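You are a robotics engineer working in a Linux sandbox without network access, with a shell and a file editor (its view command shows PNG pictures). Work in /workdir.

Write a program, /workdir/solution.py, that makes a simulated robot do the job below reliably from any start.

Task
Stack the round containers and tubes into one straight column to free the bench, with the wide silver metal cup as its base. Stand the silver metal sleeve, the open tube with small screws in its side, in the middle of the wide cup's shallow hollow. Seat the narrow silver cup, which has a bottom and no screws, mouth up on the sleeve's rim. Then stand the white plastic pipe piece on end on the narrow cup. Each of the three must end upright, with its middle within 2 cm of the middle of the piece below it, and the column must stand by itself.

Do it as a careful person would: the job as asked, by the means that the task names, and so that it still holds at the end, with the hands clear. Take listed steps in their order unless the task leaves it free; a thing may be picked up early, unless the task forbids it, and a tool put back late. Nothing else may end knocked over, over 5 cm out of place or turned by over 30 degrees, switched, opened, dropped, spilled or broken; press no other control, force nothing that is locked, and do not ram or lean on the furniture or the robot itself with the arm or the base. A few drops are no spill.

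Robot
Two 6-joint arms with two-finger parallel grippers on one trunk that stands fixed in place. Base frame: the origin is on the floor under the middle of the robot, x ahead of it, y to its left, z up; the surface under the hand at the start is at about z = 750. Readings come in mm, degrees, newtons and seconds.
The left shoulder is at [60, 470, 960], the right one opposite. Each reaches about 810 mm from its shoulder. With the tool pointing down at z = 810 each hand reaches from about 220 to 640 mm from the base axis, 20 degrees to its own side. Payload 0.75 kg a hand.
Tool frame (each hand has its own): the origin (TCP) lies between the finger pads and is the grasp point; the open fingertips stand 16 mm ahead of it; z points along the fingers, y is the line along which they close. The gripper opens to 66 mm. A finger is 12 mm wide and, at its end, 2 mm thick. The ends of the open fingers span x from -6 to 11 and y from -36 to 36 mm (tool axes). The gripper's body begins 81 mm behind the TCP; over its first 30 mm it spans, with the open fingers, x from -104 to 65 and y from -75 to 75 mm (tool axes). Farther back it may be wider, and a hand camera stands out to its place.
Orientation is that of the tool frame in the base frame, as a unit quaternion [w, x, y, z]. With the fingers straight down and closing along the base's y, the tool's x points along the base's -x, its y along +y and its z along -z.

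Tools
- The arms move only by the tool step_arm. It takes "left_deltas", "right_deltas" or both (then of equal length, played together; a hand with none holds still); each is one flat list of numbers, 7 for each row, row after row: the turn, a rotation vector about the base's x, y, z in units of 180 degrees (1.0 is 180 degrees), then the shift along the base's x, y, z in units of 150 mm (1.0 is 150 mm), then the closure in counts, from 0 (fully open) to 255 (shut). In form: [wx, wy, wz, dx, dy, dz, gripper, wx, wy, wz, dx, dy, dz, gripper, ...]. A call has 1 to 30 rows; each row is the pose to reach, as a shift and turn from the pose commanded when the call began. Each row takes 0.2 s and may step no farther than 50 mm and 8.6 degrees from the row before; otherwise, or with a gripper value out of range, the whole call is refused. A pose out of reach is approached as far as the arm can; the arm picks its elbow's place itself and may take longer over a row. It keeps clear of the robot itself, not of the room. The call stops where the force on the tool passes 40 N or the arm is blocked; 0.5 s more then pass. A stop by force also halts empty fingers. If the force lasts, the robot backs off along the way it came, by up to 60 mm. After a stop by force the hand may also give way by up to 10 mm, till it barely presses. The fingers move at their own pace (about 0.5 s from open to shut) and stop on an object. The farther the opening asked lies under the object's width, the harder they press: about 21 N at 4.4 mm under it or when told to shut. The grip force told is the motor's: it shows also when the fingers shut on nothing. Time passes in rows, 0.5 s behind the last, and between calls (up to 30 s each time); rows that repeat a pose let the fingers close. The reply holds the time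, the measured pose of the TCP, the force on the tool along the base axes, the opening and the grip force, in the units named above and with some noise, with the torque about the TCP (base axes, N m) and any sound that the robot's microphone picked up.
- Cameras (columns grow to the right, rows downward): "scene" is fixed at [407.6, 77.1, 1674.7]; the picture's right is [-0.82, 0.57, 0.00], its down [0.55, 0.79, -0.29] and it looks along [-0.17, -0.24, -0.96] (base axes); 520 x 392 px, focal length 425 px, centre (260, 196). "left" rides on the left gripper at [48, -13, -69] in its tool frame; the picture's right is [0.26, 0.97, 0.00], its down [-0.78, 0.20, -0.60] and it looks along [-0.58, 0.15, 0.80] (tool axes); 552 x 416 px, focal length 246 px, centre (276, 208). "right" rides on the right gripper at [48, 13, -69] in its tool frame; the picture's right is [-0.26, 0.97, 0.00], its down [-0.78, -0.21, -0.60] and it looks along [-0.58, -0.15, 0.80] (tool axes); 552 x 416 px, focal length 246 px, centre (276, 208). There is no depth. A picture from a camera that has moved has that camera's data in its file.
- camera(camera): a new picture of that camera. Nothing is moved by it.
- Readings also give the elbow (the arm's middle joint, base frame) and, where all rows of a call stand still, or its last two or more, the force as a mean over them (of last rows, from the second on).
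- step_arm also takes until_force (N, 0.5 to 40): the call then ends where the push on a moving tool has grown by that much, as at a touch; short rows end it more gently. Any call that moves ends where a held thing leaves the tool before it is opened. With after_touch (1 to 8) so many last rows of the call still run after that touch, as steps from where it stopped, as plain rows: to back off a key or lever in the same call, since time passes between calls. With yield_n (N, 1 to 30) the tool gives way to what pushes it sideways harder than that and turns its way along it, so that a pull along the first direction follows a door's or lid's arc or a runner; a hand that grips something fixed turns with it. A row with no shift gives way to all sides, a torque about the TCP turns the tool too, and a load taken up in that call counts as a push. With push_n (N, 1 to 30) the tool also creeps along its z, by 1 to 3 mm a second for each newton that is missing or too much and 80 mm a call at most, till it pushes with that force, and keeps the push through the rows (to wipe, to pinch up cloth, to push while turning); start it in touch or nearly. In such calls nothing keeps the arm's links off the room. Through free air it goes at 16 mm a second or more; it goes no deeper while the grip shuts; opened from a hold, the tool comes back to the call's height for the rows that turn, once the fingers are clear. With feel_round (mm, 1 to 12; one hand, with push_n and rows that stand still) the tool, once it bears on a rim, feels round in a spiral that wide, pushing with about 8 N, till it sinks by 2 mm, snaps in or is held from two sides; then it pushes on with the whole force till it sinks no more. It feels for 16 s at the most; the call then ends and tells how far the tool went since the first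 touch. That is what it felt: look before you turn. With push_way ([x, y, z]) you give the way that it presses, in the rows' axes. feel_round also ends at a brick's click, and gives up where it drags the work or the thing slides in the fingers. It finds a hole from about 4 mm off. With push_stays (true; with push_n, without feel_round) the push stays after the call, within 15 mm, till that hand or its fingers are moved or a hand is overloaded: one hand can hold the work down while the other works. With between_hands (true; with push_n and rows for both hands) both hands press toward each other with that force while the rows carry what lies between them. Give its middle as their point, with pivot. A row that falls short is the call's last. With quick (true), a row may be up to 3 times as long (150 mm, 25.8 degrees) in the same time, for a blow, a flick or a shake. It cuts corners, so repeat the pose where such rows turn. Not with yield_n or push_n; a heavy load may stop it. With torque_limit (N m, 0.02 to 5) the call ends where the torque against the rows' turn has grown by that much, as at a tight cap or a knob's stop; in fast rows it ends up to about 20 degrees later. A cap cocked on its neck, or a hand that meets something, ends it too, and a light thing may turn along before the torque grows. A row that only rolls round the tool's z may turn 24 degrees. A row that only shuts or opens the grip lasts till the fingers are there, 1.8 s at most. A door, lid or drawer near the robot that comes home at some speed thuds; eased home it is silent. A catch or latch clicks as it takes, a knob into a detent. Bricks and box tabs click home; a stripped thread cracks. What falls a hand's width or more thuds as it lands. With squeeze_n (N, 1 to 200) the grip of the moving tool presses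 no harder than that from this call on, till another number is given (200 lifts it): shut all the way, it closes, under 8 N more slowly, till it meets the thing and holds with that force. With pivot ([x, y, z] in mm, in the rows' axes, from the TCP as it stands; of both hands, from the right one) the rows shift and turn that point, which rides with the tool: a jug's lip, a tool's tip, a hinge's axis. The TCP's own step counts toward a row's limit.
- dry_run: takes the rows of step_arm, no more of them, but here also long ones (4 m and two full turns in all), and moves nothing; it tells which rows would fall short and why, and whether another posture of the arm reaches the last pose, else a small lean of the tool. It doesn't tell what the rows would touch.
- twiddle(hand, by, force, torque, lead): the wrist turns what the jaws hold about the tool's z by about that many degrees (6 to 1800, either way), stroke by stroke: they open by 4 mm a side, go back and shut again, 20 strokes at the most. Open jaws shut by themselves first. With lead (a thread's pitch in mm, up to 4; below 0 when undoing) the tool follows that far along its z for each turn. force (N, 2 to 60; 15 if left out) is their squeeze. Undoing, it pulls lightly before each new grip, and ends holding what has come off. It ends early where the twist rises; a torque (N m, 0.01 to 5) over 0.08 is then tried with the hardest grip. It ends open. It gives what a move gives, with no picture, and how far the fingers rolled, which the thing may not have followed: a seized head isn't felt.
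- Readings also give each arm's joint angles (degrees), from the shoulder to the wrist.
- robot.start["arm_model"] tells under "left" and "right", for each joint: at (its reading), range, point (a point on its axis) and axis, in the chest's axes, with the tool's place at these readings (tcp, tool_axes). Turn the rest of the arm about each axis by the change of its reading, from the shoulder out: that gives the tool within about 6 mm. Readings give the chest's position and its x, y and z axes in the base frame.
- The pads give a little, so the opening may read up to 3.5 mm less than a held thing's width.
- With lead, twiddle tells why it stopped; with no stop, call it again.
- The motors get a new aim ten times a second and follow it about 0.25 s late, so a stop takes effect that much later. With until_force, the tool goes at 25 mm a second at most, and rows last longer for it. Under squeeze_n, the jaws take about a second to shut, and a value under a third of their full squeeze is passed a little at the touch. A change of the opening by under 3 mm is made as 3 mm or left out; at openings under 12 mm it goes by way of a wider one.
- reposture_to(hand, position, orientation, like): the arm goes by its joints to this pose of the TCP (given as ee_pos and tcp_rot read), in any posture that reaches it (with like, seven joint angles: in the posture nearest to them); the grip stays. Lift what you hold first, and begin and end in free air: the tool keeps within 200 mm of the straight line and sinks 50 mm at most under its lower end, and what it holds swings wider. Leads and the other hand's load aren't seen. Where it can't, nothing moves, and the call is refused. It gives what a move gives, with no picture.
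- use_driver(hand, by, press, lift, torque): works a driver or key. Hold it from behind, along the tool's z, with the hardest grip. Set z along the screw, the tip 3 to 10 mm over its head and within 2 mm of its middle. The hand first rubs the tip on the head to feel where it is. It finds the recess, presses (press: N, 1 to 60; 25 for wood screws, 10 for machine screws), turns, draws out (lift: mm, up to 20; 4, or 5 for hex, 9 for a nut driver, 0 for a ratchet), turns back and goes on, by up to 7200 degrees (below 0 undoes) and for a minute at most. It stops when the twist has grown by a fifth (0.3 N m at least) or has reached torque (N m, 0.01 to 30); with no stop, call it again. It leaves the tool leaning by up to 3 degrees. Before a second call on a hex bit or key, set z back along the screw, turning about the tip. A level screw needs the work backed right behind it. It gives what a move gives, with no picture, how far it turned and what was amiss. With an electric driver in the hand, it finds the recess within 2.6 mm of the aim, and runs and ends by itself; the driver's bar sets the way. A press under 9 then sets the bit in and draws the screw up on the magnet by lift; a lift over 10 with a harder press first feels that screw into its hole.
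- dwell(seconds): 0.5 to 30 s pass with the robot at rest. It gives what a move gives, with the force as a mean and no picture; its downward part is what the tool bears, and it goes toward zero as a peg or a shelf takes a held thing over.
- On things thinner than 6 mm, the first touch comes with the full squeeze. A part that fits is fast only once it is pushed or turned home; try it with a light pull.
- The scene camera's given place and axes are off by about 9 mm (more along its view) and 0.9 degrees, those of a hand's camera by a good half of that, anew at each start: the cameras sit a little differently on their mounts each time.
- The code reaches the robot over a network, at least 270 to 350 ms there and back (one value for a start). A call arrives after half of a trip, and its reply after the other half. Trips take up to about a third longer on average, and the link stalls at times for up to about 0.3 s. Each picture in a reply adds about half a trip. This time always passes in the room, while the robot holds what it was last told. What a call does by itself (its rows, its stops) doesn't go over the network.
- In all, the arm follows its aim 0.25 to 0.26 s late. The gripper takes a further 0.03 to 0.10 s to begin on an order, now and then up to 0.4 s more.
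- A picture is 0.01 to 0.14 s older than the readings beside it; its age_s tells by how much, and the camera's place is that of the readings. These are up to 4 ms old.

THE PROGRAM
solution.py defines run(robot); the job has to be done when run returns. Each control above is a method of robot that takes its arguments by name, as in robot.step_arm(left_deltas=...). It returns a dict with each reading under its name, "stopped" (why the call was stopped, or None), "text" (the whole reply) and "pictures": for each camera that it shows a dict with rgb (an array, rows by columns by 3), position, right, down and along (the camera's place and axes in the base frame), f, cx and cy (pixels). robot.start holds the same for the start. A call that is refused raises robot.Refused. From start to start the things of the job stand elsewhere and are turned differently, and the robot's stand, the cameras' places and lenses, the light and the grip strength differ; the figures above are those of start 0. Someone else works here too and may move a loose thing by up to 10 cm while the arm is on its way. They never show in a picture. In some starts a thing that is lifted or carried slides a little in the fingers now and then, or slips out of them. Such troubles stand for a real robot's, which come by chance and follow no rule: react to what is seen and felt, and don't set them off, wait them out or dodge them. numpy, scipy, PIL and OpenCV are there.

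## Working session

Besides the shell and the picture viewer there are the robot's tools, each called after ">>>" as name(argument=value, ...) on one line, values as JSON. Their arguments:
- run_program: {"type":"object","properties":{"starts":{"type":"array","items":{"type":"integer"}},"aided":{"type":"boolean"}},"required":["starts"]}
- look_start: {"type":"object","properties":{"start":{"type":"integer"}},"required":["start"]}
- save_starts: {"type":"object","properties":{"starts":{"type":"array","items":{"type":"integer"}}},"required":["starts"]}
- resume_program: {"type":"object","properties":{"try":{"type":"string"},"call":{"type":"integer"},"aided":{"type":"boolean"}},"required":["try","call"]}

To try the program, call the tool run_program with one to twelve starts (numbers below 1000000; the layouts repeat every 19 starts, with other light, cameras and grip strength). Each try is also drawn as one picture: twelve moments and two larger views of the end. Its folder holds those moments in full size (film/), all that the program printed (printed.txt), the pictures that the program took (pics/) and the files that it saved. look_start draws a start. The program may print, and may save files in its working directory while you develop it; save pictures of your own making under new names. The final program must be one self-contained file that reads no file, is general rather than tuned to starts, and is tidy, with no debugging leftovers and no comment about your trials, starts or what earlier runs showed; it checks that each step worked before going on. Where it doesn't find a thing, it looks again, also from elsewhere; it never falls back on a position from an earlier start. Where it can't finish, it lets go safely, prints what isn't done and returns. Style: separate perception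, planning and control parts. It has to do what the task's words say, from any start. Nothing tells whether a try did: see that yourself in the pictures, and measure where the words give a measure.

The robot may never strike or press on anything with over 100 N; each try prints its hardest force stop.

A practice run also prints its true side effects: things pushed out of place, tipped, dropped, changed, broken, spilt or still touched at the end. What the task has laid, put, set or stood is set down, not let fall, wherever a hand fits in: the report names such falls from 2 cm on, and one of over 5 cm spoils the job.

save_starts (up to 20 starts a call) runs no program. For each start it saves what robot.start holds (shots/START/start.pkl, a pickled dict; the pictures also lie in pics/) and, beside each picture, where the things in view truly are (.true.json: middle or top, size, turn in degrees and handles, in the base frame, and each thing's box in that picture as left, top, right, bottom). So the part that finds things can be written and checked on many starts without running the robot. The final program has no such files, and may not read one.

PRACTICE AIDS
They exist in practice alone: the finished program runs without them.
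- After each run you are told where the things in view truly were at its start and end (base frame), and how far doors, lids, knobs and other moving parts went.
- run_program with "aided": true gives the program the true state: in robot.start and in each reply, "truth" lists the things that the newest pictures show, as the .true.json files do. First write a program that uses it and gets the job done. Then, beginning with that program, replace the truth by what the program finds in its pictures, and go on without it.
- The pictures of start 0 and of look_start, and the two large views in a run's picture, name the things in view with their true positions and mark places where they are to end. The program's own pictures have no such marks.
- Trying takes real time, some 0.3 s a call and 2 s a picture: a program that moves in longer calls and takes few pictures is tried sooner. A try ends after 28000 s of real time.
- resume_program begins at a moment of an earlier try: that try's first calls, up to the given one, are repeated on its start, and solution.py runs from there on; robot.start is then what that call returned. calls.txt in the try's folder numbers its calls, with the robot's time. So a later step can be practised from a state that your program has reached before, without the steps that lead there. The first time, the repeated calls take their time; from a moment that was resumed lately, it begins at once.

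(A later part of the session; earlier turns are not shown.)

```bash
cd /workdir && cat src/a_base.py src/b_percept.py
```

```text
"""Stack the sleeve, the narrow cup and the pipe piece on the wide cup.

The file has four parts: perception (what a picture shows), estimation (where the
pieces and the hands really are), planning (which hand takes a piece, and how) and
control (moving the arms and doing the job).  Lengths are in mm, angles in radians.
"""
from contextlib import suppress
from dataclasses import dataclass, replace
from functools import partial
from itertools import islice, product

import cv2
import numpy as np
from scipy.spatial.transform import Rotation

UP = np.array([0.0, 0.0, 1.0])
DEG = np.pi / 180
BENCH_Z = 750.0
BENCH_AREA = ((140.0, 640.0), (-460.0, 380.0))  # x and y range searched for the pieces
OPEN_WIDTH = 66.0
HANDS = ("left", "right")


class Trouble(Exception):
    """A step did not work."""
    weight = 1


class Setback(Trouble):
    """A trouble that is unlikely to go away at the next try."""
    weight = 8


# ======================================================================================
# Geometry
# ======================================================================================

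def unit(v):
    return v / np.linalg.norm(v, axis=-1, keepdims=True)


def turn(rotvec):
    return cv2.Rodrigues(np.asarray(rotvec, float))[0]


def turn_between(start, end):
    """The rotation vector that takes orientation `start` to `end`."""
    return Rotation.from_matrix(end @ start.T).as_rotvec()


def angle_between(a, b):
    return float(np.arctan2(np.linalg.norm(np.cross(a, b)), a @ b))


def apart(a, b):
    """The distance between two points, seen from above."""
    return float(np.linalg.norm((a - b)[:2]))


def forward(heading):
    return np.array([np.cos(heading), np.sin(heading), 0.0])


def heading_of(direction):
    return float(np.arctan2(direction[1], direction[0]))


def circle(count):
    angles = np.linspace(0, 2 * np.pi, count, endpoint=False)
    return np.stack([np.cos(angles), np.sin(angles)], axis=1)


def across(axis):
    """Two unit vectors square to `axis` and to each other."""
    first = unit(np.cross([0.0, 1.0, 0.0] if abs(axis[2]) > 0.7 else UP, axis))
    return first, np.cross(axis, first)


def orthonormal(columns):
    u, _, vt = np.linalg.svd(np.array(columns, float).T)
    return u @ vt


@dataclass(frozen=True)
class Pose:
    R: np.ndarray
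    p: np.ndarray

    def __matmul__(self, other):
        return Pose(self.R @ other.R, self.apply(other.p))

    def apply(self, points):
        return points @ self.R.T + self.p

    def inverse(self):
        return Pose(self.R.T, -self.R.T @ self.p)

    def shifted(self, shift):
        return Pose(self.R, self.p + shift)

    def distance(self, other):
        """The length of the way to another pose; a turn counts as the arc that it makes at 250 mm."""
        return max(np.linalg.norm(other.p - self.p), 250 * np.linalg.norm(turn_between(self.R, other.R)))

    def toward(self, other, share):
        return Pose(turn(share * turn_between(self.R, other.R)) @ self.R,
                    self.p + share * (other.p - self.p))


@dataclass(frozen=True)
class Shape:
    """A round piece.  `rings` are its visible circles as (radius, depth under the top, place)."""
    name: str
    height: float
    radius: float
    bore: float
    floor: float  # depth of the hollow; the whole height for an open tube
    rings: tuple


WIDE_CUP = Shape("wide cup", 66.0, 45.5, 39.2, 30.0,
                 ((39.2, 0.0, "mouth"), (42.4, -2.0, "rim"), (45.5, 0.0, "rim"), (45.5, 65.0, "foot")))
SLEEVE = Shape("sleeve", 62.0, 28.0, 22.9, 62.0,
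               ((22.9, 0.5, "mouth"), (28.0, 0.5, "rim"), (22.9, 61.0, "inside"), (28.0, 61.0, "foot")))
NARROW_CUP = Shape("narrow cup", 52.0, 31.0, 25.8, 46.0,
                   ((25.8, -0.4, "mouth"), (28.4, -2.2, "rim"), (31.0, -0.4, "rim"), (31.0, 51.0, "foot")))
PIPE = Shape("pipe piece", 75.0, 25.0, 21.9, 75.0,
             ((21.9, 0.0, "mouth"), (25.0, 0.0, "rim"), (21.9, 74.0, "inside"), (25.0, 74.0, "foot")))
SCREW_DEPTH, SCREW_REACH = 22.0, 43.0  # of the sleeve's two opposite screws, from its top and axis

COLUMN = (WIDE_CUP, SLEEVE, NARROW_CUP, PIPE)
BELOW = dict(zip(COLUMN[1:], COLUMN))


def sinks(shape):
    """How far the piece goes into the one below it: to the floor where it fits the hollow."""
    return BELOW[shape].floor if shape.radius < BELOW[shape].bore else 0.0


def column_level(shape):
    """The height of the piece's top over the bench, once it is in the column."""
    return shape.height + (column_level(BELOW[shape]) - sinks(shape) if shape in BELOW else 0.0)


@dataclass(frozen=True)
class Piece:
    """A shape at a place: `top` is the middle of its mouth, `axis` points out of the mouth."""
    shape: Shape
    top: np.ndarray
    axis: np.ndarray

    @property
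    def foot(self):
        return self.top - self.shape.height * self.axis

    @property
    def middle(self):
        return self.top - self.shape.height / 2 * self.axis

    @property
    def lies(self):
        return bool(abs(self.axis[2]) < 0.5)

    @property
    def flipped(self):
        return Piece(self.shape, self.foot, -self.axis)

    @property
    def outline(self):
        """Points round both ends."""
        ring = self.shape.radius * circle(16) @ across(self.axis)
        return np.vstack([self.top + ring, self.foot + ring])

    @property
    def spread(self):
        """How far it reaches out from its middle, seen from above."""
        radius = SCREW_REACH if self.shape is SLEEVE else self.shape.radius
        return float(np.hypot(radius, self.shape.height / 2)) if self.lies else radius

    def moved(self, pose):
        return Piece(self.shape, pose.apply(self.top), pose.R @ self.axis)

    def hides(self, points, eye):
        """Which of `points` this piece, taken as solid, hides from `eye`."""
        samples = points[:, None] + np.geomspace(0.01, 1.0, 40)[:, None] * (eye - points)[:, None]
        return (self.distance(samples) < 1.0).any(axis=1)

    def distance(self, points):
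        """Distance of `points` from the solid piece; negative inside it."""
        offset = points - self.middle
        along = offset @ self.axis
        radial = np.sqrt(np.maximum((offset ** 2).sum(-1) - along ** 2, 0)) - self.shape.radius
        axial = np.abs(along) - self.shape.height / 2
        return np.hypot(np.maximum(radial, 0), np.maximum(axial, 0)) + np.minimum(np.maximum(radial, axial), 0)


# ======================================================================================
# Perception
# ======================================================================================

TIP_Z, TIP_X, TIP_THICKNESS = 16.0, (-1.2, 8.7), 1.8  # a fingertip, in tool axes
FINGER_FRONT = np.array([0.207, 0.427, -1.0])  # how its outline runs back from there
FINGER_BACK = np.array([-0.351, 0.097, -1.0])


class Picture:
    """A camera picture with its edge fields and the pose (right, down, along) it was taken from."""

    def __init__(self, shot, pose):
        self.pose = pose
        self.f = shot["f"]
        self.centre = np.array([shot["cx"], shot["cy"]]) - 0.5
        self.rgb = shot["rgb"].astype(np.float32) + 1
        self.size = np.array(self.rgb.shape[1::-1])
        grey = self.rgb.mean(axis=2)
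        self.grey = np.sqrt(grey / np.percentile(grey, 80)).astype(np.float32)
        self.slope, self.grain = edge_slope(self.grey, 0.7)
        self.direction = edge_direction(self.slope, self.grain)
        self.soft_direction = edge_direction(*edge_slope(self.grey, 1.3))
        self.blocked = np.zeros(grey.shape, np.uint8)

    def local(self, points):
        return (points - self.pose.p) @ self.pose.R

    def project(self, points):
        local = self.local(points)
        return local[..., :2] / np.maximum(local[..., 2:], 1.0) * self.f + self.centre

    def project_edge(self, points, tangents):
        """Pixels of edge points, and the edge's normals there."""
        pixels = self.project(points)
        run = unit(self.project(points + 0.1 * tangents) - pixels + 1e-12)
        return pixels, np.stack([-run[:, 1], run[:, 0]], axis=1)

    def normal_rates(self, points, normals):
        """How far each point moves along its normal, in pixels, for each mm that it is shifted."""
        local = self.local(points)
        depth = np.maximum(local[:, 2:], 1.0)
        rates = np.hstack([normals, -(normals * local[:, :2]).sum(1, keepdims=True) / depth])
        return (rates * self.f / depth) @ self.pose.R.T

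    def shows(self, pixels):
        inside = ((pixels > 3) & (pixels < self.size - 4)).all(axis=-1)
        return inside & (lookup(self.blocked, pixels) == 0)

    def block_fingers(self, tool, width):
        for side in (-1, 1):
            front, back = finger_corners(width, side)
            outline = np.array([front + 55 * FINGER_FRONT * [1, side, 1], front, front - [0, side * TIP_THICKNESS, 0],
                                back, back + 70 * FINGER_BACK * [1, side, 1], [0, side * 150, -50]])
            corners = np.clip(self.project(tool.apply(outline)), -5000, 5000)
            cv2.fillPoly(self.blocked, [np.round(corners).astype(np.int32)], 1)
        self.blocked = cv2.dilate(self.blocked, np.ones((7, 7), np.uint8))

    def nearest_edges(self, pixels, normals, rising, reach):
        """Offset along each normal to the best edge within `reach`, and how clear that edge is (0 to 1)."""
        steps = np.arange(-reach - 0.25, reach + 0.3, 0.25)
        slopes = (sample(self.slope, pixels[:, None] + steps[:, None] * normals[:, None]) * normals[:, None]).sum(-1)
        slopes = np.where(rising[:, None], slopes, np.abs(slopes))
        before, middle, after = slopes[:, :-2], slopes[:, 1:-1], slopes[:, 2:]
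        clarity = np.where((middle > before) & (middle >= after) & (middle > 0),
                           middle ** 2 / (middle ** 2 + self.grain ** 2), 0)
        best = (clarity * np.exp(-0.25 * (steps[1:-1] / reach) ** 2)).argmax(axis=1)
        a, b, c, clear = (v[np.arange(len(pixels)), best] for v in (before, middle, after, clarity))
        vertex = np.clip(0.5 * (c - a) / np.maximum(2 * b - a - c, 1e-9), -0.5, 0.5)
        return steps[best + 1] + 0.25 * vertex, clear


def sample(image, pixels):
    grid = np.clip(pixels, -10, 2000).astype(np.float32).reshape(pixels.shape[0], -1, 2)
    values = cv2.remap(image, grid, None, cv2.INTER_CUBIC, borderMode=cv2.BORDER_REPLICATE)
    return values.reshape(pixels.shape[:-1] + image.shape[2:])


def lookup(image, pixels):
    columns = np.clip(pixels[..., 0] + 0.5, 0, image.shape[1] - 1).astype(int)
    rows = np.clip(pixels[..., 1] + 0.5, 0, image.shape[0] - 1).astype(int)
    return image[rows, columns]


def edge_slope(grey, blur):
    """The brightness gradient, and the size under which it is mostly grain."""
    smooth = cv2.GaussianBlur(grey, (0, 0), blur)
    slope = np.dstack(np.gradient(smooth)[::-1]).astype(np.float32)
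    return slope, 2.0 * float(np.median(np.linalg.norm(slope, axis=2))) + 0.004 / blur


def edge_direction(slope, grain):
    return slope / np.sqrt((slope ** 2).sum(-1, keepdims=True) + grain ** 2)


def agreement(directions, normals, rising):
    """1 where a clear edge runs as expected, about 0 on plain or cluttered ground."""
    along = (directions * normals).sum(-1)
    return np.where(rising, along * np.abs(along), 2 * along ** 2 - (directions ** 2).sum(-1))


# ---- the camera's place on its hand, from the fingertips that it sees ----

def finger_corners(width, side):
    return (np.array([TIP_X[1], side * (width / 2 + TIP_THICKNESS), TIP_Z]),
            np.array([TIP_X[0], side * width / 2, TIP_Z]))


def finger_outline(width):
    """Points and tangents along both fingertips, in tool axes; the normals point off the fingers."""
    points, tangents = [], []
    for side in (-1, 1):
        front, back = finger_corners(width, side)
        for start, run, lengths, sense in ((front, FINGER_FRONT * [1, side, 1], np.linspace(2, 22, 16), -side),
                                           (back, np.array([1.0, 0, 0]), np.linspace(1.5, 8.4, 12), -side),
                                           (back, FINGER_BACK * [1, side, 1], np.linspace(2, 26, 16), side)):
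            points.append(start + lengths[:, None] * run)
            tangents.append(np.tile(sense * run, (len(lengths), 1)))
    return np.vstack(points), np.vstack(tangents)


def fit_mount(shot, mount, width):
    """The camera's pose in tool axes, starting from `mount`, and how well the fingertips match it."""
    picture = Picture(shot, mount)
    points, tangents = finger_outline(width)
    rising = np.ones(len(points), bool)
    _, normals = picture.project_edge(points, tangents)
    grid = np.meshgrid(np.arange(-14, 14.1), np.arange(-14, 14.1), np.arange(-28, 28.1, 2))
    shifts = np.stack(grid, -1).reshape(-1, 3) @ mount.R.T
    slopes = lookup(edge_slope(picture.grey, 2.5)[0], picture.project(points - shifts[:, None]))
    picture.pose = mount.shifted(shifts[np.minimum((slopes * normals).sum(-1), 0.05).sum(1).argmax()])
    for reach in (5.0, 3.0, 2.0, 1.5, 1.5):
        pixels, normals = picture.project_edge(points, tangents)
        offsets, clarity = picture.nearest_edges(pixels, normals, rising, reach)
        rates = picture.normal_rates(points, normals)
        rates = np.hstack([rates, np.cross(points - picture.pose.p, rates)])
        weights = clarity / (1 + (2 * offsets / reach) ** 2) / 0.6 ** 2
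        prior = np.array([1e-3] * 3 + [(0.4 * DEG) ** -2] * 3)
        drift = np.r_[np.zeros(3), turn_between(mount.R, picture.pose.R)]
        step = -np.linalg.solve((rates.T * weights) @ rates + np.diag(prior),
                                rates.T @ (weights * offsets) + prior * drift)
        picture.pose = Pose(turn(step[3:]) @ picture.pose.R, picture.pose.p + step[:3])
    return picture.pose, float(np.mean(clarity * (np.abs(offsets) < 0.7)))


# ---- the pose of a piece whose place is roughly known ----

@dataclass(frozen=True)
class Sighting:
    piece: Piece
    information: np.ndarray  # on (shift of the top, turn of the axis), from this picture alone
    mouth: float             # how well the mouth's edge matches, up to 1
    body: float              # how well the other edges match, up to 1
    seen: float              # the share of the mouth that is in view

    @property
    def score(self):
        share = min(self.seen, 0.25) * 2
        return share * self.mouth + (1 - share) * self.body

    @property
    def is_clear(self):
        return self.body > 0.5 if self.piece.lies else self.seen > 0.2 and self.mouth > 0.35 and self.score > 0.5

    def noise(self, picture):
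        """Covariance of the errors of the top's place and of the lean about x and y."""
        view = self.piece.top - picture.pose.p
        noise = np.linalg.inv(self.information[:5, :5] + np.diag([1e-3] * 3 + [1.0] * 2))
        noise[:3, :3] += (0.15 ** 2 + view @ view * (0.25 / picture.f) ** 2) * np.eye(3) + 0.006 ** 2 * np.outer(view, view)
        noise[3:, 3:] += (0.4 * DEG) ** 2 * np.eye(2)
< truncated lines 367-376 >
... = circle(72), [], [], []
    for radius, depth, place in shape.rings:
        near_side = ring @ beside > 1.1 * radius
        if place == "foot":
            shown = near_side | (height < -depth - 3)
        elif place == "inside":
            exit_point = radius * ring + depth / max(height + depth, 1.0) * (beside - radius * ring)
            shown = (np.linalg.norm(exit_point, axis=1) < shape.bore - 2) & (height > 0) | (height < -depth - 3)
        else:
            shown = (height > 3) | (near_side & (radius >= shape.radius))
        behind_crest = (place == "mouth") & ((ring @ beside - radius) * (depth - crest[1]) > height * (crest[0] - radius))
        radii, depths = np.where(behind_crest[shown, None], crest, (radius, depth)).T[..., None]
        points.append(radii * ring[shown] @ [u, v] - depths * piece.axis)
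        tangents.append(ring[shown] @ [v, -u])
        faint = (place == "mouth") & (ring[shown] @ beside < -0.8 * height)  # far side, seen at a slant
        places += np.where(faint, "lip", place).tolist()
    if np.linalg.norm(beside) > max(1.5 * shape.radius, 0.2 * abs(height)):
        depths = np.linspace(6, shape.height - 4, 14 if height > np.linalg.norm(beside) else 28)[:, None]
        for side in (-1, 1):
            angle = np.arctan2(beside[1], beside[0]) + side * np.arccos(shape.radius / np.linalg.norm(beside))
            points.append(shape.radius * (np.cos(angle) * u + np.sin(angle) * v) - depths * piece.axis)
            tangents.append(np.tile(piece.axis, (len(depths), 1)))
            places += ["side"] * len(depths)
    points = piece.top + np.vstack(points)
    shown = picture.shows(picture.project(points)) & (picture.local(points)[:, 2] > 15)
    for other in others:
        shown &= ~other.hides(points, picture.pose.p)
    return points[shown], np.vstack(tangents)[shown], np.array(places, str)[shown]


def align_piece(picture, piece, others, slack):
    """Shift the piece by up to `slack` across and along the view to where its edges match best."""
    points, tangents, places = visible_edges(picture, piece, others)
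    if len(points) < 20:
        return piece
    pixels, normals = picture.project_edge(points, tangents)
    local, middle = picture.local(piece.top), picture.project(piece.top)
    scale = picture.f / max(local[2], 30.0)
    reach = min(slack * scale, 45.0)
    steps = np.linspace(-reach, reach, 2 * int(np.ceil(reach / 1.4)) + 1)
    shifts = np.stack(np.meshgrid(steps, steps), -1).reshape(-1, 2)
    zoom = min(slack, 15.0) / np.linalg.norm(local)
    rising = places == "mouth"
    best = (-np.inf, None, None)
    for factor in 1 + np.linspace(-zoom, zoom, 2 * int(zoom * piece.shape.radius * scale / 1.2 + 0.5) + 3):
        moved = (middle + factor * (pixels - middle)) + shifts[:, None]
        scores = agreement(lookup(picture.soft_direction, moved), normals, rising) @ np.where(rising, 1.0, 0.5)
        if scores.max() > best[0]:
            best = (scores.max(), shifts[scores.argmax()], factor)
    _, shift, factor = best
    return replace(piece, top=picture.pose.apply((local + np.r_[shift * local[2] / picture.f, 0]) / factor))


def fit_piece(picture, guess, others=(), slack=6.0, lean=3 * DEG):
    """Fit the piece's edges near `guess`, whose place is good to `slack` and whose axis to `lean`."""
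    piece = align_piece(picture, guess, others, slack)
    prior = np.array([slack ** -2] * 3 + [lean ** -2] * 3)
    for reach in (3.0, 2.5, 2.0, 1.5, 1.25, 1.25):
        points, tangents, places = visible_edges(picture, piece, others)
        if len(points) < 20:
            return None
        pixels, normals = picture.project_edge(points, tangents)
        mouth = places == "mouth"
        offsets, clarity = picture.nearest_edges(pixels, normals, mouth, reach)
        rates = picture.normal_rates(points, normals)
        rates = np.hstack([rates, np.cross(points - piece.top, rates)])
        weights = np.where(mouth, 1.0, 0.5) * clarity / (1 + (2.5 * offsets / reach) ** 2)
        information = (rates.T * weights) @ rates
        drift = np.r_[piece.top - guess.top, np.cross(guess.axis, piece.axis)]
        step = np.linalg.solve(information + np.diag(prior), rates.T @ (weights * offsets) - prior * drift)
        piece = Piece(piece.shape, piece.top + step[:3], turn(step[3:]) @ piece.axis)
    match = agreement(sample(picture.direction, pixels + offsets[:, None] * normals), normals, mouth)
    match = np.maximum(match, 0) * (clarity > 0) * np.exp(-(offsets / 1.1) ** 4)
    return Sighting(piece, information, float(match[mouth].sum() / max(mouth.sum(), 1)),
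                    float(match[~mouth].sum() / max((~mouth).sum(), 1)), float(np.isin(places, ("mouth", "lip")).sum() / 72))


def match_shifts(picture, piece, shifts, stride=1):
    """How well the piece's edges match, on average, when it is moved by each of the shifts."""
    points, tangents, places = (part[::stride] for part in visible_edges(picture, piece))
    if len(points) < 26:
        return np.zeros(len(shifts))
    _, normals = picture.project_edge(points, tangents)
    directions = lookup(picture.soft_direction, picture.project(points + shifts[:, None]))
    weights = np.where(np.isin(places, ("mouth", "side")), 1.0, 0.5)
    return agreement(directions, normals, places == "mouth") @ weights / weights.sum()


def fit_held(picture, piece, tool):
    """Fit a piece that may have slid between the fingers of `tool`, or pivoted about the line between them."""
    grid = np.stack(np.meshgrid(np.arange(-9, 9.1, 0.75), np.arange(-6, 20.1, 0.75)), -1).reshape(-1, 2)
    slides, options = grid @ [np.cross(tool.R[:, 1], piece.axis), -piece.axis], []
    for pivot in np.arange(-24, 25, 2):
        rotation = turn(pivot * DEG * tool.R[:, 1])
        turned = piece.moved(Pose(rotation, tool.p - rotation @ tool.p))
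        scores = match_shifts(picture, turned, slides) - 0.002 * (np.linalg.norm(grid, axis=1) + abs(pivot))
        options.append((scores.max(), replace(turned, top=turned.top + slides[scores.argmax()])))
    guesses = [piece] + [guess for _, guess in sorted(options, key=lambda option: -option[0])[:4]]
    sightings = [sighting for guess in guesses if (sighting := fit_piece(picture, guess, (), 1.5, 2 * DEG))]
    return max(sightings, default=None,
               key=lambda sighting: sighting.score - 0.02 * min(np.linalg.norm(sighting.piece.foot - piece.foot), 3))


# ---- finding the pieces without knowing where they are ----

def ring_spots(picture, radii, level, count):
    """Places on the plane z = `level` where a ring, dark within, of one of these radii may lie."""
    cell = 1.5
    xs, ys = (np.arange(low, high, cell) for low, high in BENCH_AREA)
    plane = np.stack(np.meshgrid(xs, ys, [level]), -1)[:, :, 0]
    pixels = picture.project(plane)
    shown = picture.shows(pixels) & (picture.local(plane)[..., 2] > 20)
    slope = edge_slope(sample(picture.grey, pixels), 1.0)[0] * shown[..., None]
    field = edge_direction(slope, 0.02).astype(np.float32)
    votes = np.zeros(shown.shape, np.float32)
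    for radius in radii:
        half = int(radius / cell) + 3
        dx, dy = np.meshgrid(*[np.arange(-half, half + 1) * cell] * 2)
        distance = np.hypot(dx, dy) + 1e-6
        ring = np.exp(-0.5 * ((distance - radius) / 1.0) ** 2)
        ring /= ring.sum() * distance
        votes = np.maximum(votes, cv2.filter2D(field[..., 0], -1, ring * dx, borderType=cv2.BORDER_CONSTANT)
                           + cv2.filter2D(field[..., 1], -1, ring * dy, borderType=cv2.BORDER_CONSTANT))
    peaks = (votes >= cv2.dilate(votes, np.ones((21, 21), np.uint8))) & (votes > 0.3)
    return plane[peaks][np.argsort(-votes[peaks])[:count]]


def shades(picture, piece):
    """Log colours of the piece's rim and of its inside, against the bench round it."""
    shape, ring = piece.shape, circle(48) @ across(piece.axis)

    def colours(points):
        pixels = picture.project(points)
        pixels = pixels[picture.shows(pixels)]
        return np.log(lookup(picture.rgb, pixels)) if len(pixels) else np.full((1, 3), np.nan)

    around = np.vstack([piece.foot + (shape.radius + gap) * ring for gap in (15, 30, 45)])
    bench = colours(around[~piece.hides(around, picture.pose.p)])
    bench = np.median(bench[bench.sum(1) >= np.median(bench.sum(1))], axis=0) if np.isfinite(bench).all() else bench[0]
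    rim = colours(piece.top + (shape.bore + shape.radius) / 2 * ring)
    inside = colours(np.vstack([piece.top + share * shape.bore * ring for share in (0.3, 0.55, 0.8)]))
    return rim - bench, inside - bench


def screw_evidence(picture, sleeve, others):
    """For each direction of the screws' line, in steps of 3 degrees, how much the picture speaks for it."""
    out = (circle(120) @ across(sleeve.axis))[:, None]
    points = sleeve.top - SCREW_DEPTH * sleeve.axis + np.linspace(sleeve.shape.radius + 4, SCREW_REACH - 1, 8)[:, None] * out
    flat = points.reshape(-1, 3)
    pixels, normals = picture.project_edge(flat, np.broadcast_to(out, points.shape).reshape(-1, 3))
    shown = picture.shows(pixels)
    for piece in (sleeve, *others):
        shown &= ~piece.hides(flat, picture.pose.p)
    steps = np.linspace(-3, 3, 9)[:, None] * picture.f / np.linalg.norm(sleeve.top - picture.pose.p)
    slopes = (sample(picture.slope, pixels[:, None] + steps * normals[:, None]) * normals[:, None]).sum(-1)
    ridge = np.maximum(np.minimum(slopes.max(axis=1), -slopes.min(axis=1)), 0)
    evidence = ((ridge / (ridge + 2 * picture.grain) - 0.25) * shown).reshape(2, 60, -1)
    return evidence.sum(axis=(0, 2))


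def likeness(picture, sighting):
    """How much a fitted piece looks like its kind: by its edges, and by the shades of its rim and inside."""
    rim, inside = shades(picture, sighting.piece)
    bright, dark = np.median(rim.mean(axis=1)), -np.median(inside.mean(axis=1))
    blue = np.median(inside[:, 2] - inside[:, 0])
    if not np.isfinite([bright, dark, blue]).all():
        return sighting.score - 0.2
    white = np.clip((bright - 0.18) / 0.15, -1, 1)
    cup = np.clip((0.8 - dark) / 0.3, -1, 1) / 2 + np.clip((blue - 0.055) / 0.05, -1, 1) / 2
    cue = {PIPE: white, SLEEVE: min(-white, -cup), NARROW_CUP: min(-white, cup), WIDE_CUP: 0.5}
    return sighting.score + 0.12 * cue[sighting.piece.shape]


def same_spot(picture, piece, other):
    """Whether the mouths of two pieces cover each other in the picture."""
    size = picture.f * max(piece.shape.radius, other.shape.radius) / picture.local(piece.top)[2]
    return np.linalg.norm(picture.project(piece.top) - picture.project(other.top)) < size


def identify(picture, wanted, slack, lean, known=()):
    """Sightings of upright pieces, away from the `known` ones.  `wanted` lists (shape, height of its top)."""
    options = []
    for shape, level in wanted:
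        for spot in ring_spots(picture, shape.bore * np.array([0.93, 1.0, 1.07]), level, 6):
            guess = Piece(shape, spot, UP)
            if any(same_spot(picture, guess, other) for other in known):
                continue
            sighting = fit_piece(picture, guess, known, slack, lean)
            if sighting and sighting.seen > 0.55 and sighting.mouth > 0.6 and sighting.score > 0.58:
                misfit = (sighting.piece.top[2] - level) / (slack + 0.02 * np.linalg.norm(spot - picture.pose.p))
                options.append((likeness(picture, sighting) - 0.1 * misfit ** 2, sighting))
    found = {}
    for merit, sighting in sorted(options, key=lambda option: -option[0]):
        taken = any(same_spot(picture, sighting.piece, other.piece) for other in found.values())
        if merit > 0.6 and not taken and sighting.piece.shape not in found:
            found[sighting.piece.shape] = sighting
    return found


def find_fallen(picture, shape, bench, known=()):
    """Sightings of the piece lying on its side, the best first; either end may be given as its top."""
    cell, options = 45.0, []
    blank = replace(shape, rings=((shape.radius, 0.5, "rim"), (shape.radius, shape.height - 1, "foot")))
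    steps = np.arange(-cell / 2, cell / 2, 2.5)
    shifts = np.array(list(product(steps, steps, [0.0])))
    for x, y in product(*(np.arange(low, high, cell) for low, high in BENCH_AREA)):
        middle = np.array([x, y, bench + shape.radius])
        if not (picture.shows(picture.project(middle)) and 60 < picture.local(middle)[2] < 420):
            continue
        for axis in map(forward, np.arange(0, 180, 10) * DEG):
            top = middle + shape.height / 2 * axis
            scores = match_shifts(picture, Piece(blank, top, axis), shifts, stride=3)
            options.append((scores.max(), Piece(shape, top + shifts[scores.argmax()], axis)))
    guesses = [guess for score, guess in sorted(options, key=lambda option: -option[0])
               if score > 0.25 and all(other.distance(guess.middle) > shape.radius / 2 for other in known)]
    sightings = [fit_fallen(picture, guess, known, 5.0) for guess in guesses[:8]]
    return sorted(filter(None, sightings), key=lambda sighting: -sighting.body)


def fit_fallen(picture, guess, others, slack):
    """Fit a piece whose open end may be either of its ends."""
    sightings = [fit_piece(picture, piece, others, slack, 5 * DEG) for piece in (guess, guess.flipped)]
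    return max(filter(None, sightings), key=lambda sighting: sighting.body, default=None)


def end_evidence(picture, piece, others):
    """Positive where the picture shows that the piece's top is at the given end, negative for the other end."""
    if piece.shape is SLEEVE:
        return (screw_evidence(picture, piece, others).max() - screw_evidence(picture, piece.flipped, others).max()) / 2
    for sense, end in ((1, piece), (-1, piece.flipped)):
        if piece.shape is NARROW_CUP and unit(picture.pose.p - end.top) @ end.axis > 0.25:
            sighting = fit_piece(picture, end, others, 2.0, 2 * DEG)
            return sense * 3 * (sighting.mouth - 0.5) if sighting and sighting.seen > 0.6 else 0.0
    return 0.0


# ---- other things on the bench ----

GRID_CELL, GRID_CORNER, GRID_SIZE = 8.0, np.array([300.0, -560.0]), (60, 140)


def clutter_evidence(picture, bench):
    """For each cell of a grid on the bench: 1 where something dark or striped stands, -1 where not, 0 if unseen."""
    cells = GRID_CORNER + GRID_CELL * np.moveaxis(np.indices(GRID_SIZE), 0, -1)
    points = np.stack([np.dstack([cells, np.full(GRID_SIZE, bench + height)]) for height in (35, 60, 85, 110)])
    pixels = picture.project(points)
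    stripe = cv2.getStructuringElement(cv2.MORPH_ELLIPSE, (23, 23))
    shown = picture.shows(pixels) & (picture.local(points)[..., 2] > 60) \
        & (lookup(cv2.dilate(picture.blocked, stripe), pixels) == 0)
    shade = cv2.morphologyEx(cv2.GaussianBlur(picture.grey, (0, 0), 1.5), cv2.MORPH_OPEN, stripe)
    clear = (shown & (lookup(shade, pixels) > 0.68)).any(axis=0)
    return np.where(clear, -1, shown[0] & (shown.sum(axis=0) > 2))
```

```bash
cd /workdir && sed -n 168,182p src/b_percept.py; cat src/c_estimate.py
```

```text
        noise = np.linalg.inv(self.information[:5, :5] + np.diag([1e-3] * 3 + [1.0] * 2))
        noise[:3, :3] += (0.15 ** 2 + view @ view * (0.25 / picture.f) ** 2) * np.eye(3) + 0.006 ** 2 * np.outer(view, view)
        noise[3:, 3:] += (0.4 * DEG) ** 2 * np.eye(2)
        return noise


def visible_edges(picture, piece, others=()):
    """Points, tangents and places of the piece's edges that the picture can show."""
    shape, eye = piece.shape, picture.pose.p - piece.top
    u, v = across(piece.axis)
    height, beside = eye @ piece.axis, np.array([eye @ u, eye @ v])
    crest = min(shape.rings, key=lambda ring: ring[1])[:2]
    ring, points, tangents, places = circle(72), [], [], []
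    for radius, depth, place in shape.rings:
        near_side = ring @ beside > 1.1 * radius
# ======================================================================================
# Estimation
# ======================================================================================

TIP = np.array([3.7, 0.0, TIP_Z])  # midway between the fingertips, in tool axes


class Chain:
    """The kinematics of one arm's six joints."""

    def __init__(self, model, chest):
        self.moving = [index for index, (low, high) in enumerate(model["range"]) if high > low]
        self.home = np.radians(model["at"])[self.moving]
        self.limits = np.radians(model["range"])[self.moving]
        self.home_points = chest.apply(np.array(model["point"])[self.moving])
        self.home_axes = unit(np.array(model["axis"])[self.moving]) @ chest.R.T
        self.home_tool = chest @ Pose(orthonormal(model["tool_axes"]), np.array(model["tcp"]))
        self.shoulder, elbow, self.home_wrist = self.home_points[[1, 2, 4]]
        self.wrist = self.home_tool.inverse().apply(self.home_wrist)  # in tool axes
        self.span = np.linalg.norm(elbow - self.shoulder) + np.linalg.norm(self.home_wrist - elbow)

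    def frames(self, joints):
        """The tool's pose, and a point and the axis of each joint."""
        link, points, axes = Pose(np.eye(3), np.zeros(3)), [], []
        for point, axis, angle in zip(self.home_points, self.home_axes, joints - self.home):
            points.append(link.apply(point))
            axes.append(link.R @ axis)
            rotation = turn(angle * axis)
            link = link @ Pose(rotation, point - rotation @ point)
        return link @ self.home_tool, np.array(points), np.array(axes)

    def tool(self, joints):
        return self.frames(joints)[0]

    def solve(self, goal, joints):
        """The joint angles near `joints` that put the tool at `goal`, or None."""
        scale = np.array([1.0] * 3 + [200.0] * 3)
        for _ in range(40):
            tool, points, axes = self.frames(joints)
            error = scale * np.r_[goal.p - tool.p, turn_between(tool.R, goal.R)]
            if np.abs(error).max() < 0.01:
                return joints
            rates = scale * np.hstack([np.cross(axes, tool.p - points), axes])
            step = np.linalg.solve(rates @ rates.T + np.eye(6), rates @ error)
            joints = joints + step * min(1.0, 0.4 / np.abs(step).max())
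        return None


@dataclass(frozen=True)
class View:
    """A hand camera's picture, with the joint readings at which it was taken."""
    hand: str
    joints: np.ndarray
    picture: Picture


class Clutter:
    """Where other things stand on the bench; one height is taken for all of them."""

    HEIGHT, FAR = 190.0, 200.0

    def __init__(self):
        self.votes = np.zeros(GRID_SIZE)
        self.room = np.full(GRID_SIZE, self.FAR)

    def add(self, evidence):
        self.votes += evidence
        taken = cv2.morphologyEx((self.votes > 0).astype(np.uint8), cv2.MORPH_OPEN, np.ones((5, 5), np.uint8))
        outside, inside = (cv2.distanceTransform(mask, cv2.DIST_L2, 5) for mask in (1 - taken, taken))
        self.room = GRID_CELL * np.minimum(outside - inside, self.FAR / GRID_CELL)

    def distance(self, points, bench):
        """How near the nearest of the points comes; negative inside."""
        cells = (points[points[:, 2] < bench + self.HEIGHT, :2] - GRID_CORNER) / GRID_CELL
        return lookup(self.room, cells[:, ::-1]).min(initial=self.FAR)


class Estimate:
    """A Kalman filter over the errors of the joint readings, the turn of the hand cameras on their
    mounts, the height of the bench and the places of the pieces."""

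    JOINT_ERROR = np.array([1.2, 1.5, 1.5, 2.5, 2.5, 2.5]) * DEG
    JOINT_DRIFT = 0.12 * DEG  # how much these errors change in a move of 100 mm
    BENCH = 18

    def __init__(self, chains):
        self.chains = chains
        self.mounts = {}
        self.levels = {}  # for each piece whose place is known, the height of its top over the bench
        self.axes = {}    # and its axis, which is either upright or level
        self.clutter = Clutter()
        self.last_seen_from = {}
        self.state = np.zeros(27)
        self.state[self.BENCH] = BENCH_Z
        self.covariance = np.diag(np.r_[np.tile(np.r_[self.JOINT_ERROR, [0.35 * DEG] * 3], 2), 2.0, np.ones(8)] ** 2)

    @staticmethod
    def hand_slots(hand):
        return 9 * HANDS.index(hand) + np.arange(9)

    @staticmethod
    def piece_slots(shape):
        return 19 + 2 * COLUMN.index(shape) + np.arange(2)

    @property
    def bench(self):
        return self.state[self.BENCH]

    def joint_errors(self, hand):
        return self.state[self.hand_slots(hand)[:6]]

    def tool(self, hand, joints):
        return self.chains[hand].tool(joints + self.joint_errors(hand))

    def mount(self, hand):
        rotation = turn(self.state[self.hand_slots(hand)[6:]])
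        return Pose(rotation, TIP - rotation @ TIP) @ self.mounts[hand]

    def camera(self, hand, joints):
        return self.tool(hand, joints) @ self.mount(hand)

    def piece(self, shape):
        if shape not in self.levels:
            return None
        return Piece(shape, np.r_[self.state[self.piece_slots(shape)], self.bench + self.levels[shape]], self.axes[shape])

    def pieces(self, but=None):
        return [self.piece(shape) for shape in self.levels if shape is not but]

    def put(self, shape, place, level, spread, axis=UP):
        """Take the piece's top to be within about `spread` of `place`, whatever was known of it."""
        slots = self.piece_slots(shape)
        self.levels[shape], self.axes[shape] = level, axis
        self.state[slots] = place[:2]
        self.covariance[slots, :] = self.covariance[:, slots] = 0
        self.covariance[slots, slots] = spread ** 2

    def lay(self, piece, spread):
        self.put(piece.shape, piece.top, piece.shape.radius, spread, forward(heading_of(piece.axis)))

    def forget(self, shape):
        self.levels.pop(shape, None)

    def loosen(self, shape, spread):
        """Allow for the piece having been pushed by about `spread`."""
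        slots = self.piece_slots(shape)
        self.covariance[slots, slots] += spread ** 2

    def note_move(self, hand, joints):
        travel = np.linalg.norm(joints - self.last_seen_from.get(hand, joints)) * 400
        self.last_seen_from[hand] = joints
        slots = self.hand_slots(hand)[:6]
        self.covariance[slots, slots] += self.JOINT_DRIFT ** 2 * min(travel / 100 + 0.03, 2.0) / 4

    def rates(self, view, point, shape=None):
        """How the place and the lean of something at `point`, as this view shows them, change with the state."""
        tool, points, axes = self.chains[view.hand].frames(view.joints + self.joint_errors(view.hand))
        points, axes = np.vstack([points, np.tile(tool.apply(TIP), (3, 1))]), np.vstack([axes, tool.R.T])
        rates = np.zeros((5, len(self.state)))
        rates[:, self.hand_slots(view.hand)] = -np.hstack([np.cross(axes, point - points), axes[:, :2]]).T
        rates[2, self.BENCH] = 1
        if shape:
            rates[[0, 1], self.piece_slots(shape)] = 1
        return rates

    def doubt(self, view, point, shape=None):
        """How far off along x, y and z, and how much leaning, something at `point` may appear in this view."""
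        rates = self.rates(view, point, shape)
        spread = 2.5 * np.sqrt(np.diag(rates @ self.covariance @ rates.T))
        return spread[:3], max(spread[3:].max(), 1.5 * DEG)

    def absorb(self, view, sighting, limit=25.0):
        """Learn from a sighting, unless it is too far from what is expected."""
        shape = sighting.piece.shape
        noise = sighting.noise(view.picture)
        in_camera = sighting.piece.moved(view.picture.pose.inverse())
        before = self.state.copy()
        for _ in range(3):
            seen, top = in_camera.moved(self.camera(view.hand, view.joints)), self.piece(shape).top
            rates = self.rates(view, top, shape)
            axis = forward(heading_of(seen.axis)) if seen.lies else UP
            error = np.r_[seen.top - top, np.cross(axis, seen.axis)[:2]] + rates @ (self.state - before)
            weight = np.linalg.inv(rates @ self.covariance @ rates.T + noise)
            gain = self.covariance @ rates.T @ weight
            self.state = before + gain @ error
        self.last = (error, error @ weight @ error)  # DEV
        if error @ weight @ error > limit:
            self.state = before
            return False
        self.axes[shape] = axis
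        self.covariance -= gain @ rates @ self.covariance
        self.covariance = (self.covariance + self.covariance.T) / 2
        return True


class Tracker:
    """Keeps the estimate in step with what the pictures show."""

    NEAR = 300.0  # a piece that is seen whole from nearer than this overrules what was known

    def __init__(self, estimate):
        self.estimate = estimate
        self.handled = set()   # the pieces that have been in a hand, and so may stand on the column
        self.last_places = {}  # of the pieces that have gone missing
        self.mirages = []      # places where a lying piece seemed to be and was not
        self.screw_votes = np.zeros(60)
        self.end_votes = {}    # for each lying piece, how surely its top is the end that is taken for it

    def screws(self, shape):
        """The heading of the line of the piece's screws, if it has any and they have been seen."""
        return self.screw_votes.argmax() * 3 * DEG if shape is SLEEVE and self.screw_votes.max() > 1 else None

    def seat(self, shape):
        """Where the piece's foot belongs."""
        return self.estimate.piece(BELOW[shape]).top - sinks(shape) * UP

    def offset(self, shape):
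        """How far the piece is from the middle of the one below it; infinite unless it stands on that one."""
        below = self.estimate.piece(BELOW[shape])
        if below is None or self.estimate.levels.get(shape) != column_level(shape):
            return np.inf
        return apart(self.estimate.piece(shape).top, below.top)

    def lose(self, shape, place=None):
        self.last_places[shape] = self.estimate.piece(shape).top if place is None else place
        self.estimate.forget(shape)
        if shape is SLEEVE:
            self.screw_votes[:] = 0

    def levels(self, shape):
        return sorted({shape.height, column_level(shape) if shape in self.handled else shape.height})

    def wanted(self, shapes):
        return [(shape, self.estimate.bench + level) for shape in shapes for level in self.levels(shape)]

    def adopt(self, piece, spread):
        """Take the piece to stand where it was seen, with the lower part of the column if it stands that high."""
        estimate, shape = self.estimate, piece.shape
        level = min(self.levels(shape), key=lambda level: abs(estimate.bench + level - piece.top[2]))
        lower = COLUMN[:COLUMN.index(shape)] if level > shape.height else ()
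        for other in estimate.pieces():
            in_the_way = other.shape not in lower and apart(other.top, piece.top) < max(other.shape.radius, shape.radius)
            if other.shape is shape or in_the_way:
                self.lose(other.shape)
        for part in lower:
            if estimate.piece(part) is None or apart(estimate.piece(part).top, piece.top) > SLEEVE.radius:
                estimate.put(part, piece.top, column_level(part), spread)
        estimate.put(shape, piece.top, level, spread)

    def overview(self, picture, shapes):
        """Look for these pieces in a picture of the scene camera."""
        for sighting in identify(picture, self.wanted(shapes), 20.0, 2 * DEG, self.estimate.pieces()).values():
            self.adopt(sighting.piece, 16.0)

    def scan(self, view, held=None):
        """Tell apart the pieces in a hand camera's picture; gives the shapes that were seen."""
        estimate, picture = self.estimate, view.picture
        picture.pose = estimate.camera(view.hand, view.joints)
        slack, lean = estimate.doubt(view, picture.pose.apply(np.array([0, 0, 250.0])))
        slack, lean = np.clip(slack[2], 8, 25), min(lean, 5 * DEG)
        fixed = [piece for piece in estimate.pieces() if piece.lies or self.is_stacked(piece.shape)] + ([held] if held else [])
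        loose = [shape for shape in COLUMN if all(shape is not piece.shape for piece in fixed)]
        seen, taken_from = set(), picture.pose
        for shape, sighting in identify(picture, self.wanted(loose), slack, lean, fixed).items():
            sure = np.linalg.norm(sighting.piece.top - taken_from.p) < self.NEAR and sighting.seen > 0.9 and sighting.body > 0.55
            if estimate.piece(shape) is not None and estimate.absorb(view, sighting):
                seen.add(shape)
            elif sure or (estimate.piece(shape) is None
                          and not any(same_spot(picture, sighting.piece, other) for other in estimate.pieces())):
                self.adopt(sighting.piece, 60.0)
                if estimate.absorb(view, sighting):
                    seen.add(shape)
                else:
                    self.lose(shape)
            if shape is SLEEVE and shape in seen:
                self.screw_votes += screw_evidence(picture, sighting.piece, estimate.pieces(but=shape))
        picture.pose = estimate.camera(view.hand, view.joints)
        estimate.clutter.add(clutter_evidence(picture, estimate.bench))
        return seen

    def scan_fallen(self, view, shape):
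        """Look for the piece lying on its side."""
        estimate = self.estimate
        for sighting in find_fallen(view.picture, shape, estimate.bench, estimate.pieces()):
            if sighting.body > 0.6 and all(apart(sighting.piece.middle, place) > 15 for place in self.mirages):
                estimate.lay(sighting.piece, 60.0)
                if estimate.absorb(view, sighting):
                    self.end_votes[shape] = 0.0
                    self.weigh_ends(view.picture, sighting.piece)
                    return
                estimate.forget(shape)

    def weigh_ends(self, picture, piece):
        """Take the other end of a lying piece for its top where the pictures speak for that."""
        shape = piece.shape
        votes = self.end_votes.get(shape, 0.0) + end_evidence(picture, piece, self.estimate.pieces(but=shape))
        print("   ends", votes)  # DEV
        if votes < 0:
            self.estimate.lay(self.estimate.piece(shape).flipped, 4.0)
        self.end_votes[shape] = abs(votes)

    def is_stacked(self, shape):
        """Whether the piece is part of a column of two or more."""
        return self.offset(shape if shape in BELOW else SLEEVE) < np.inf

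    def in_view(self, view, shape, held):
        """Whether enough of the piece's mouth should show past the held piece."""
        places = visible_edges(view.picture, self.estimate.piece(shape), self.estimate.pieces(but=shape) + [held])[2]
        return (places == "mouth").sum() > 18

    def follow(self, view, shape, held=None):
        """Look for the piece where it should be; tells whether it is there."""
        estimate, picture = self.estimate, view.picture
        picture.pose = estimate.camera(view.hand, view.joints)
        expected, others = estimate.piece(shape), estimate.pieces(but=shape) + ([held] if held else [])
        slack, lean = estimate.doubt(view, expected.top, shape)
        for slack in (max(slack.max(), 4.0), max(slack.max(), 12.0)):
            sighting = fit_piece(picture, expected, others, slack, 6 * DEG if expected.lies else lean)
            if sighting and sighting.is_clear:
                break
        else:
            self.mirages += [expected.middle] * expected.lies
            return False
        if not estimate.absorb(view, sighting):
            estimate.loosen(shape, slack)
            if not estimate.absorb(view, sighting):
                return False
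        if expected.lies:
            self.weigh_ends(picture, sighting.piece)
        elif shape is SLEEVE and held is None:
            self.screw_votes += screw_evidence(picture, sighting.piece, others)
        return True

    def in_hand(self, view, held):
        """The held piece in the camera's axes, or None; `held` is how it last lay there."""
        camera = view.picture.pose
        sighting = fit_held(view.picture, held.moved(camera), camera @ self.estimate.mount(view.hand).inverse())
        return sighting.piece.moved(camera.inverse()) if sighting and sighting.score > 0.4 else None
```

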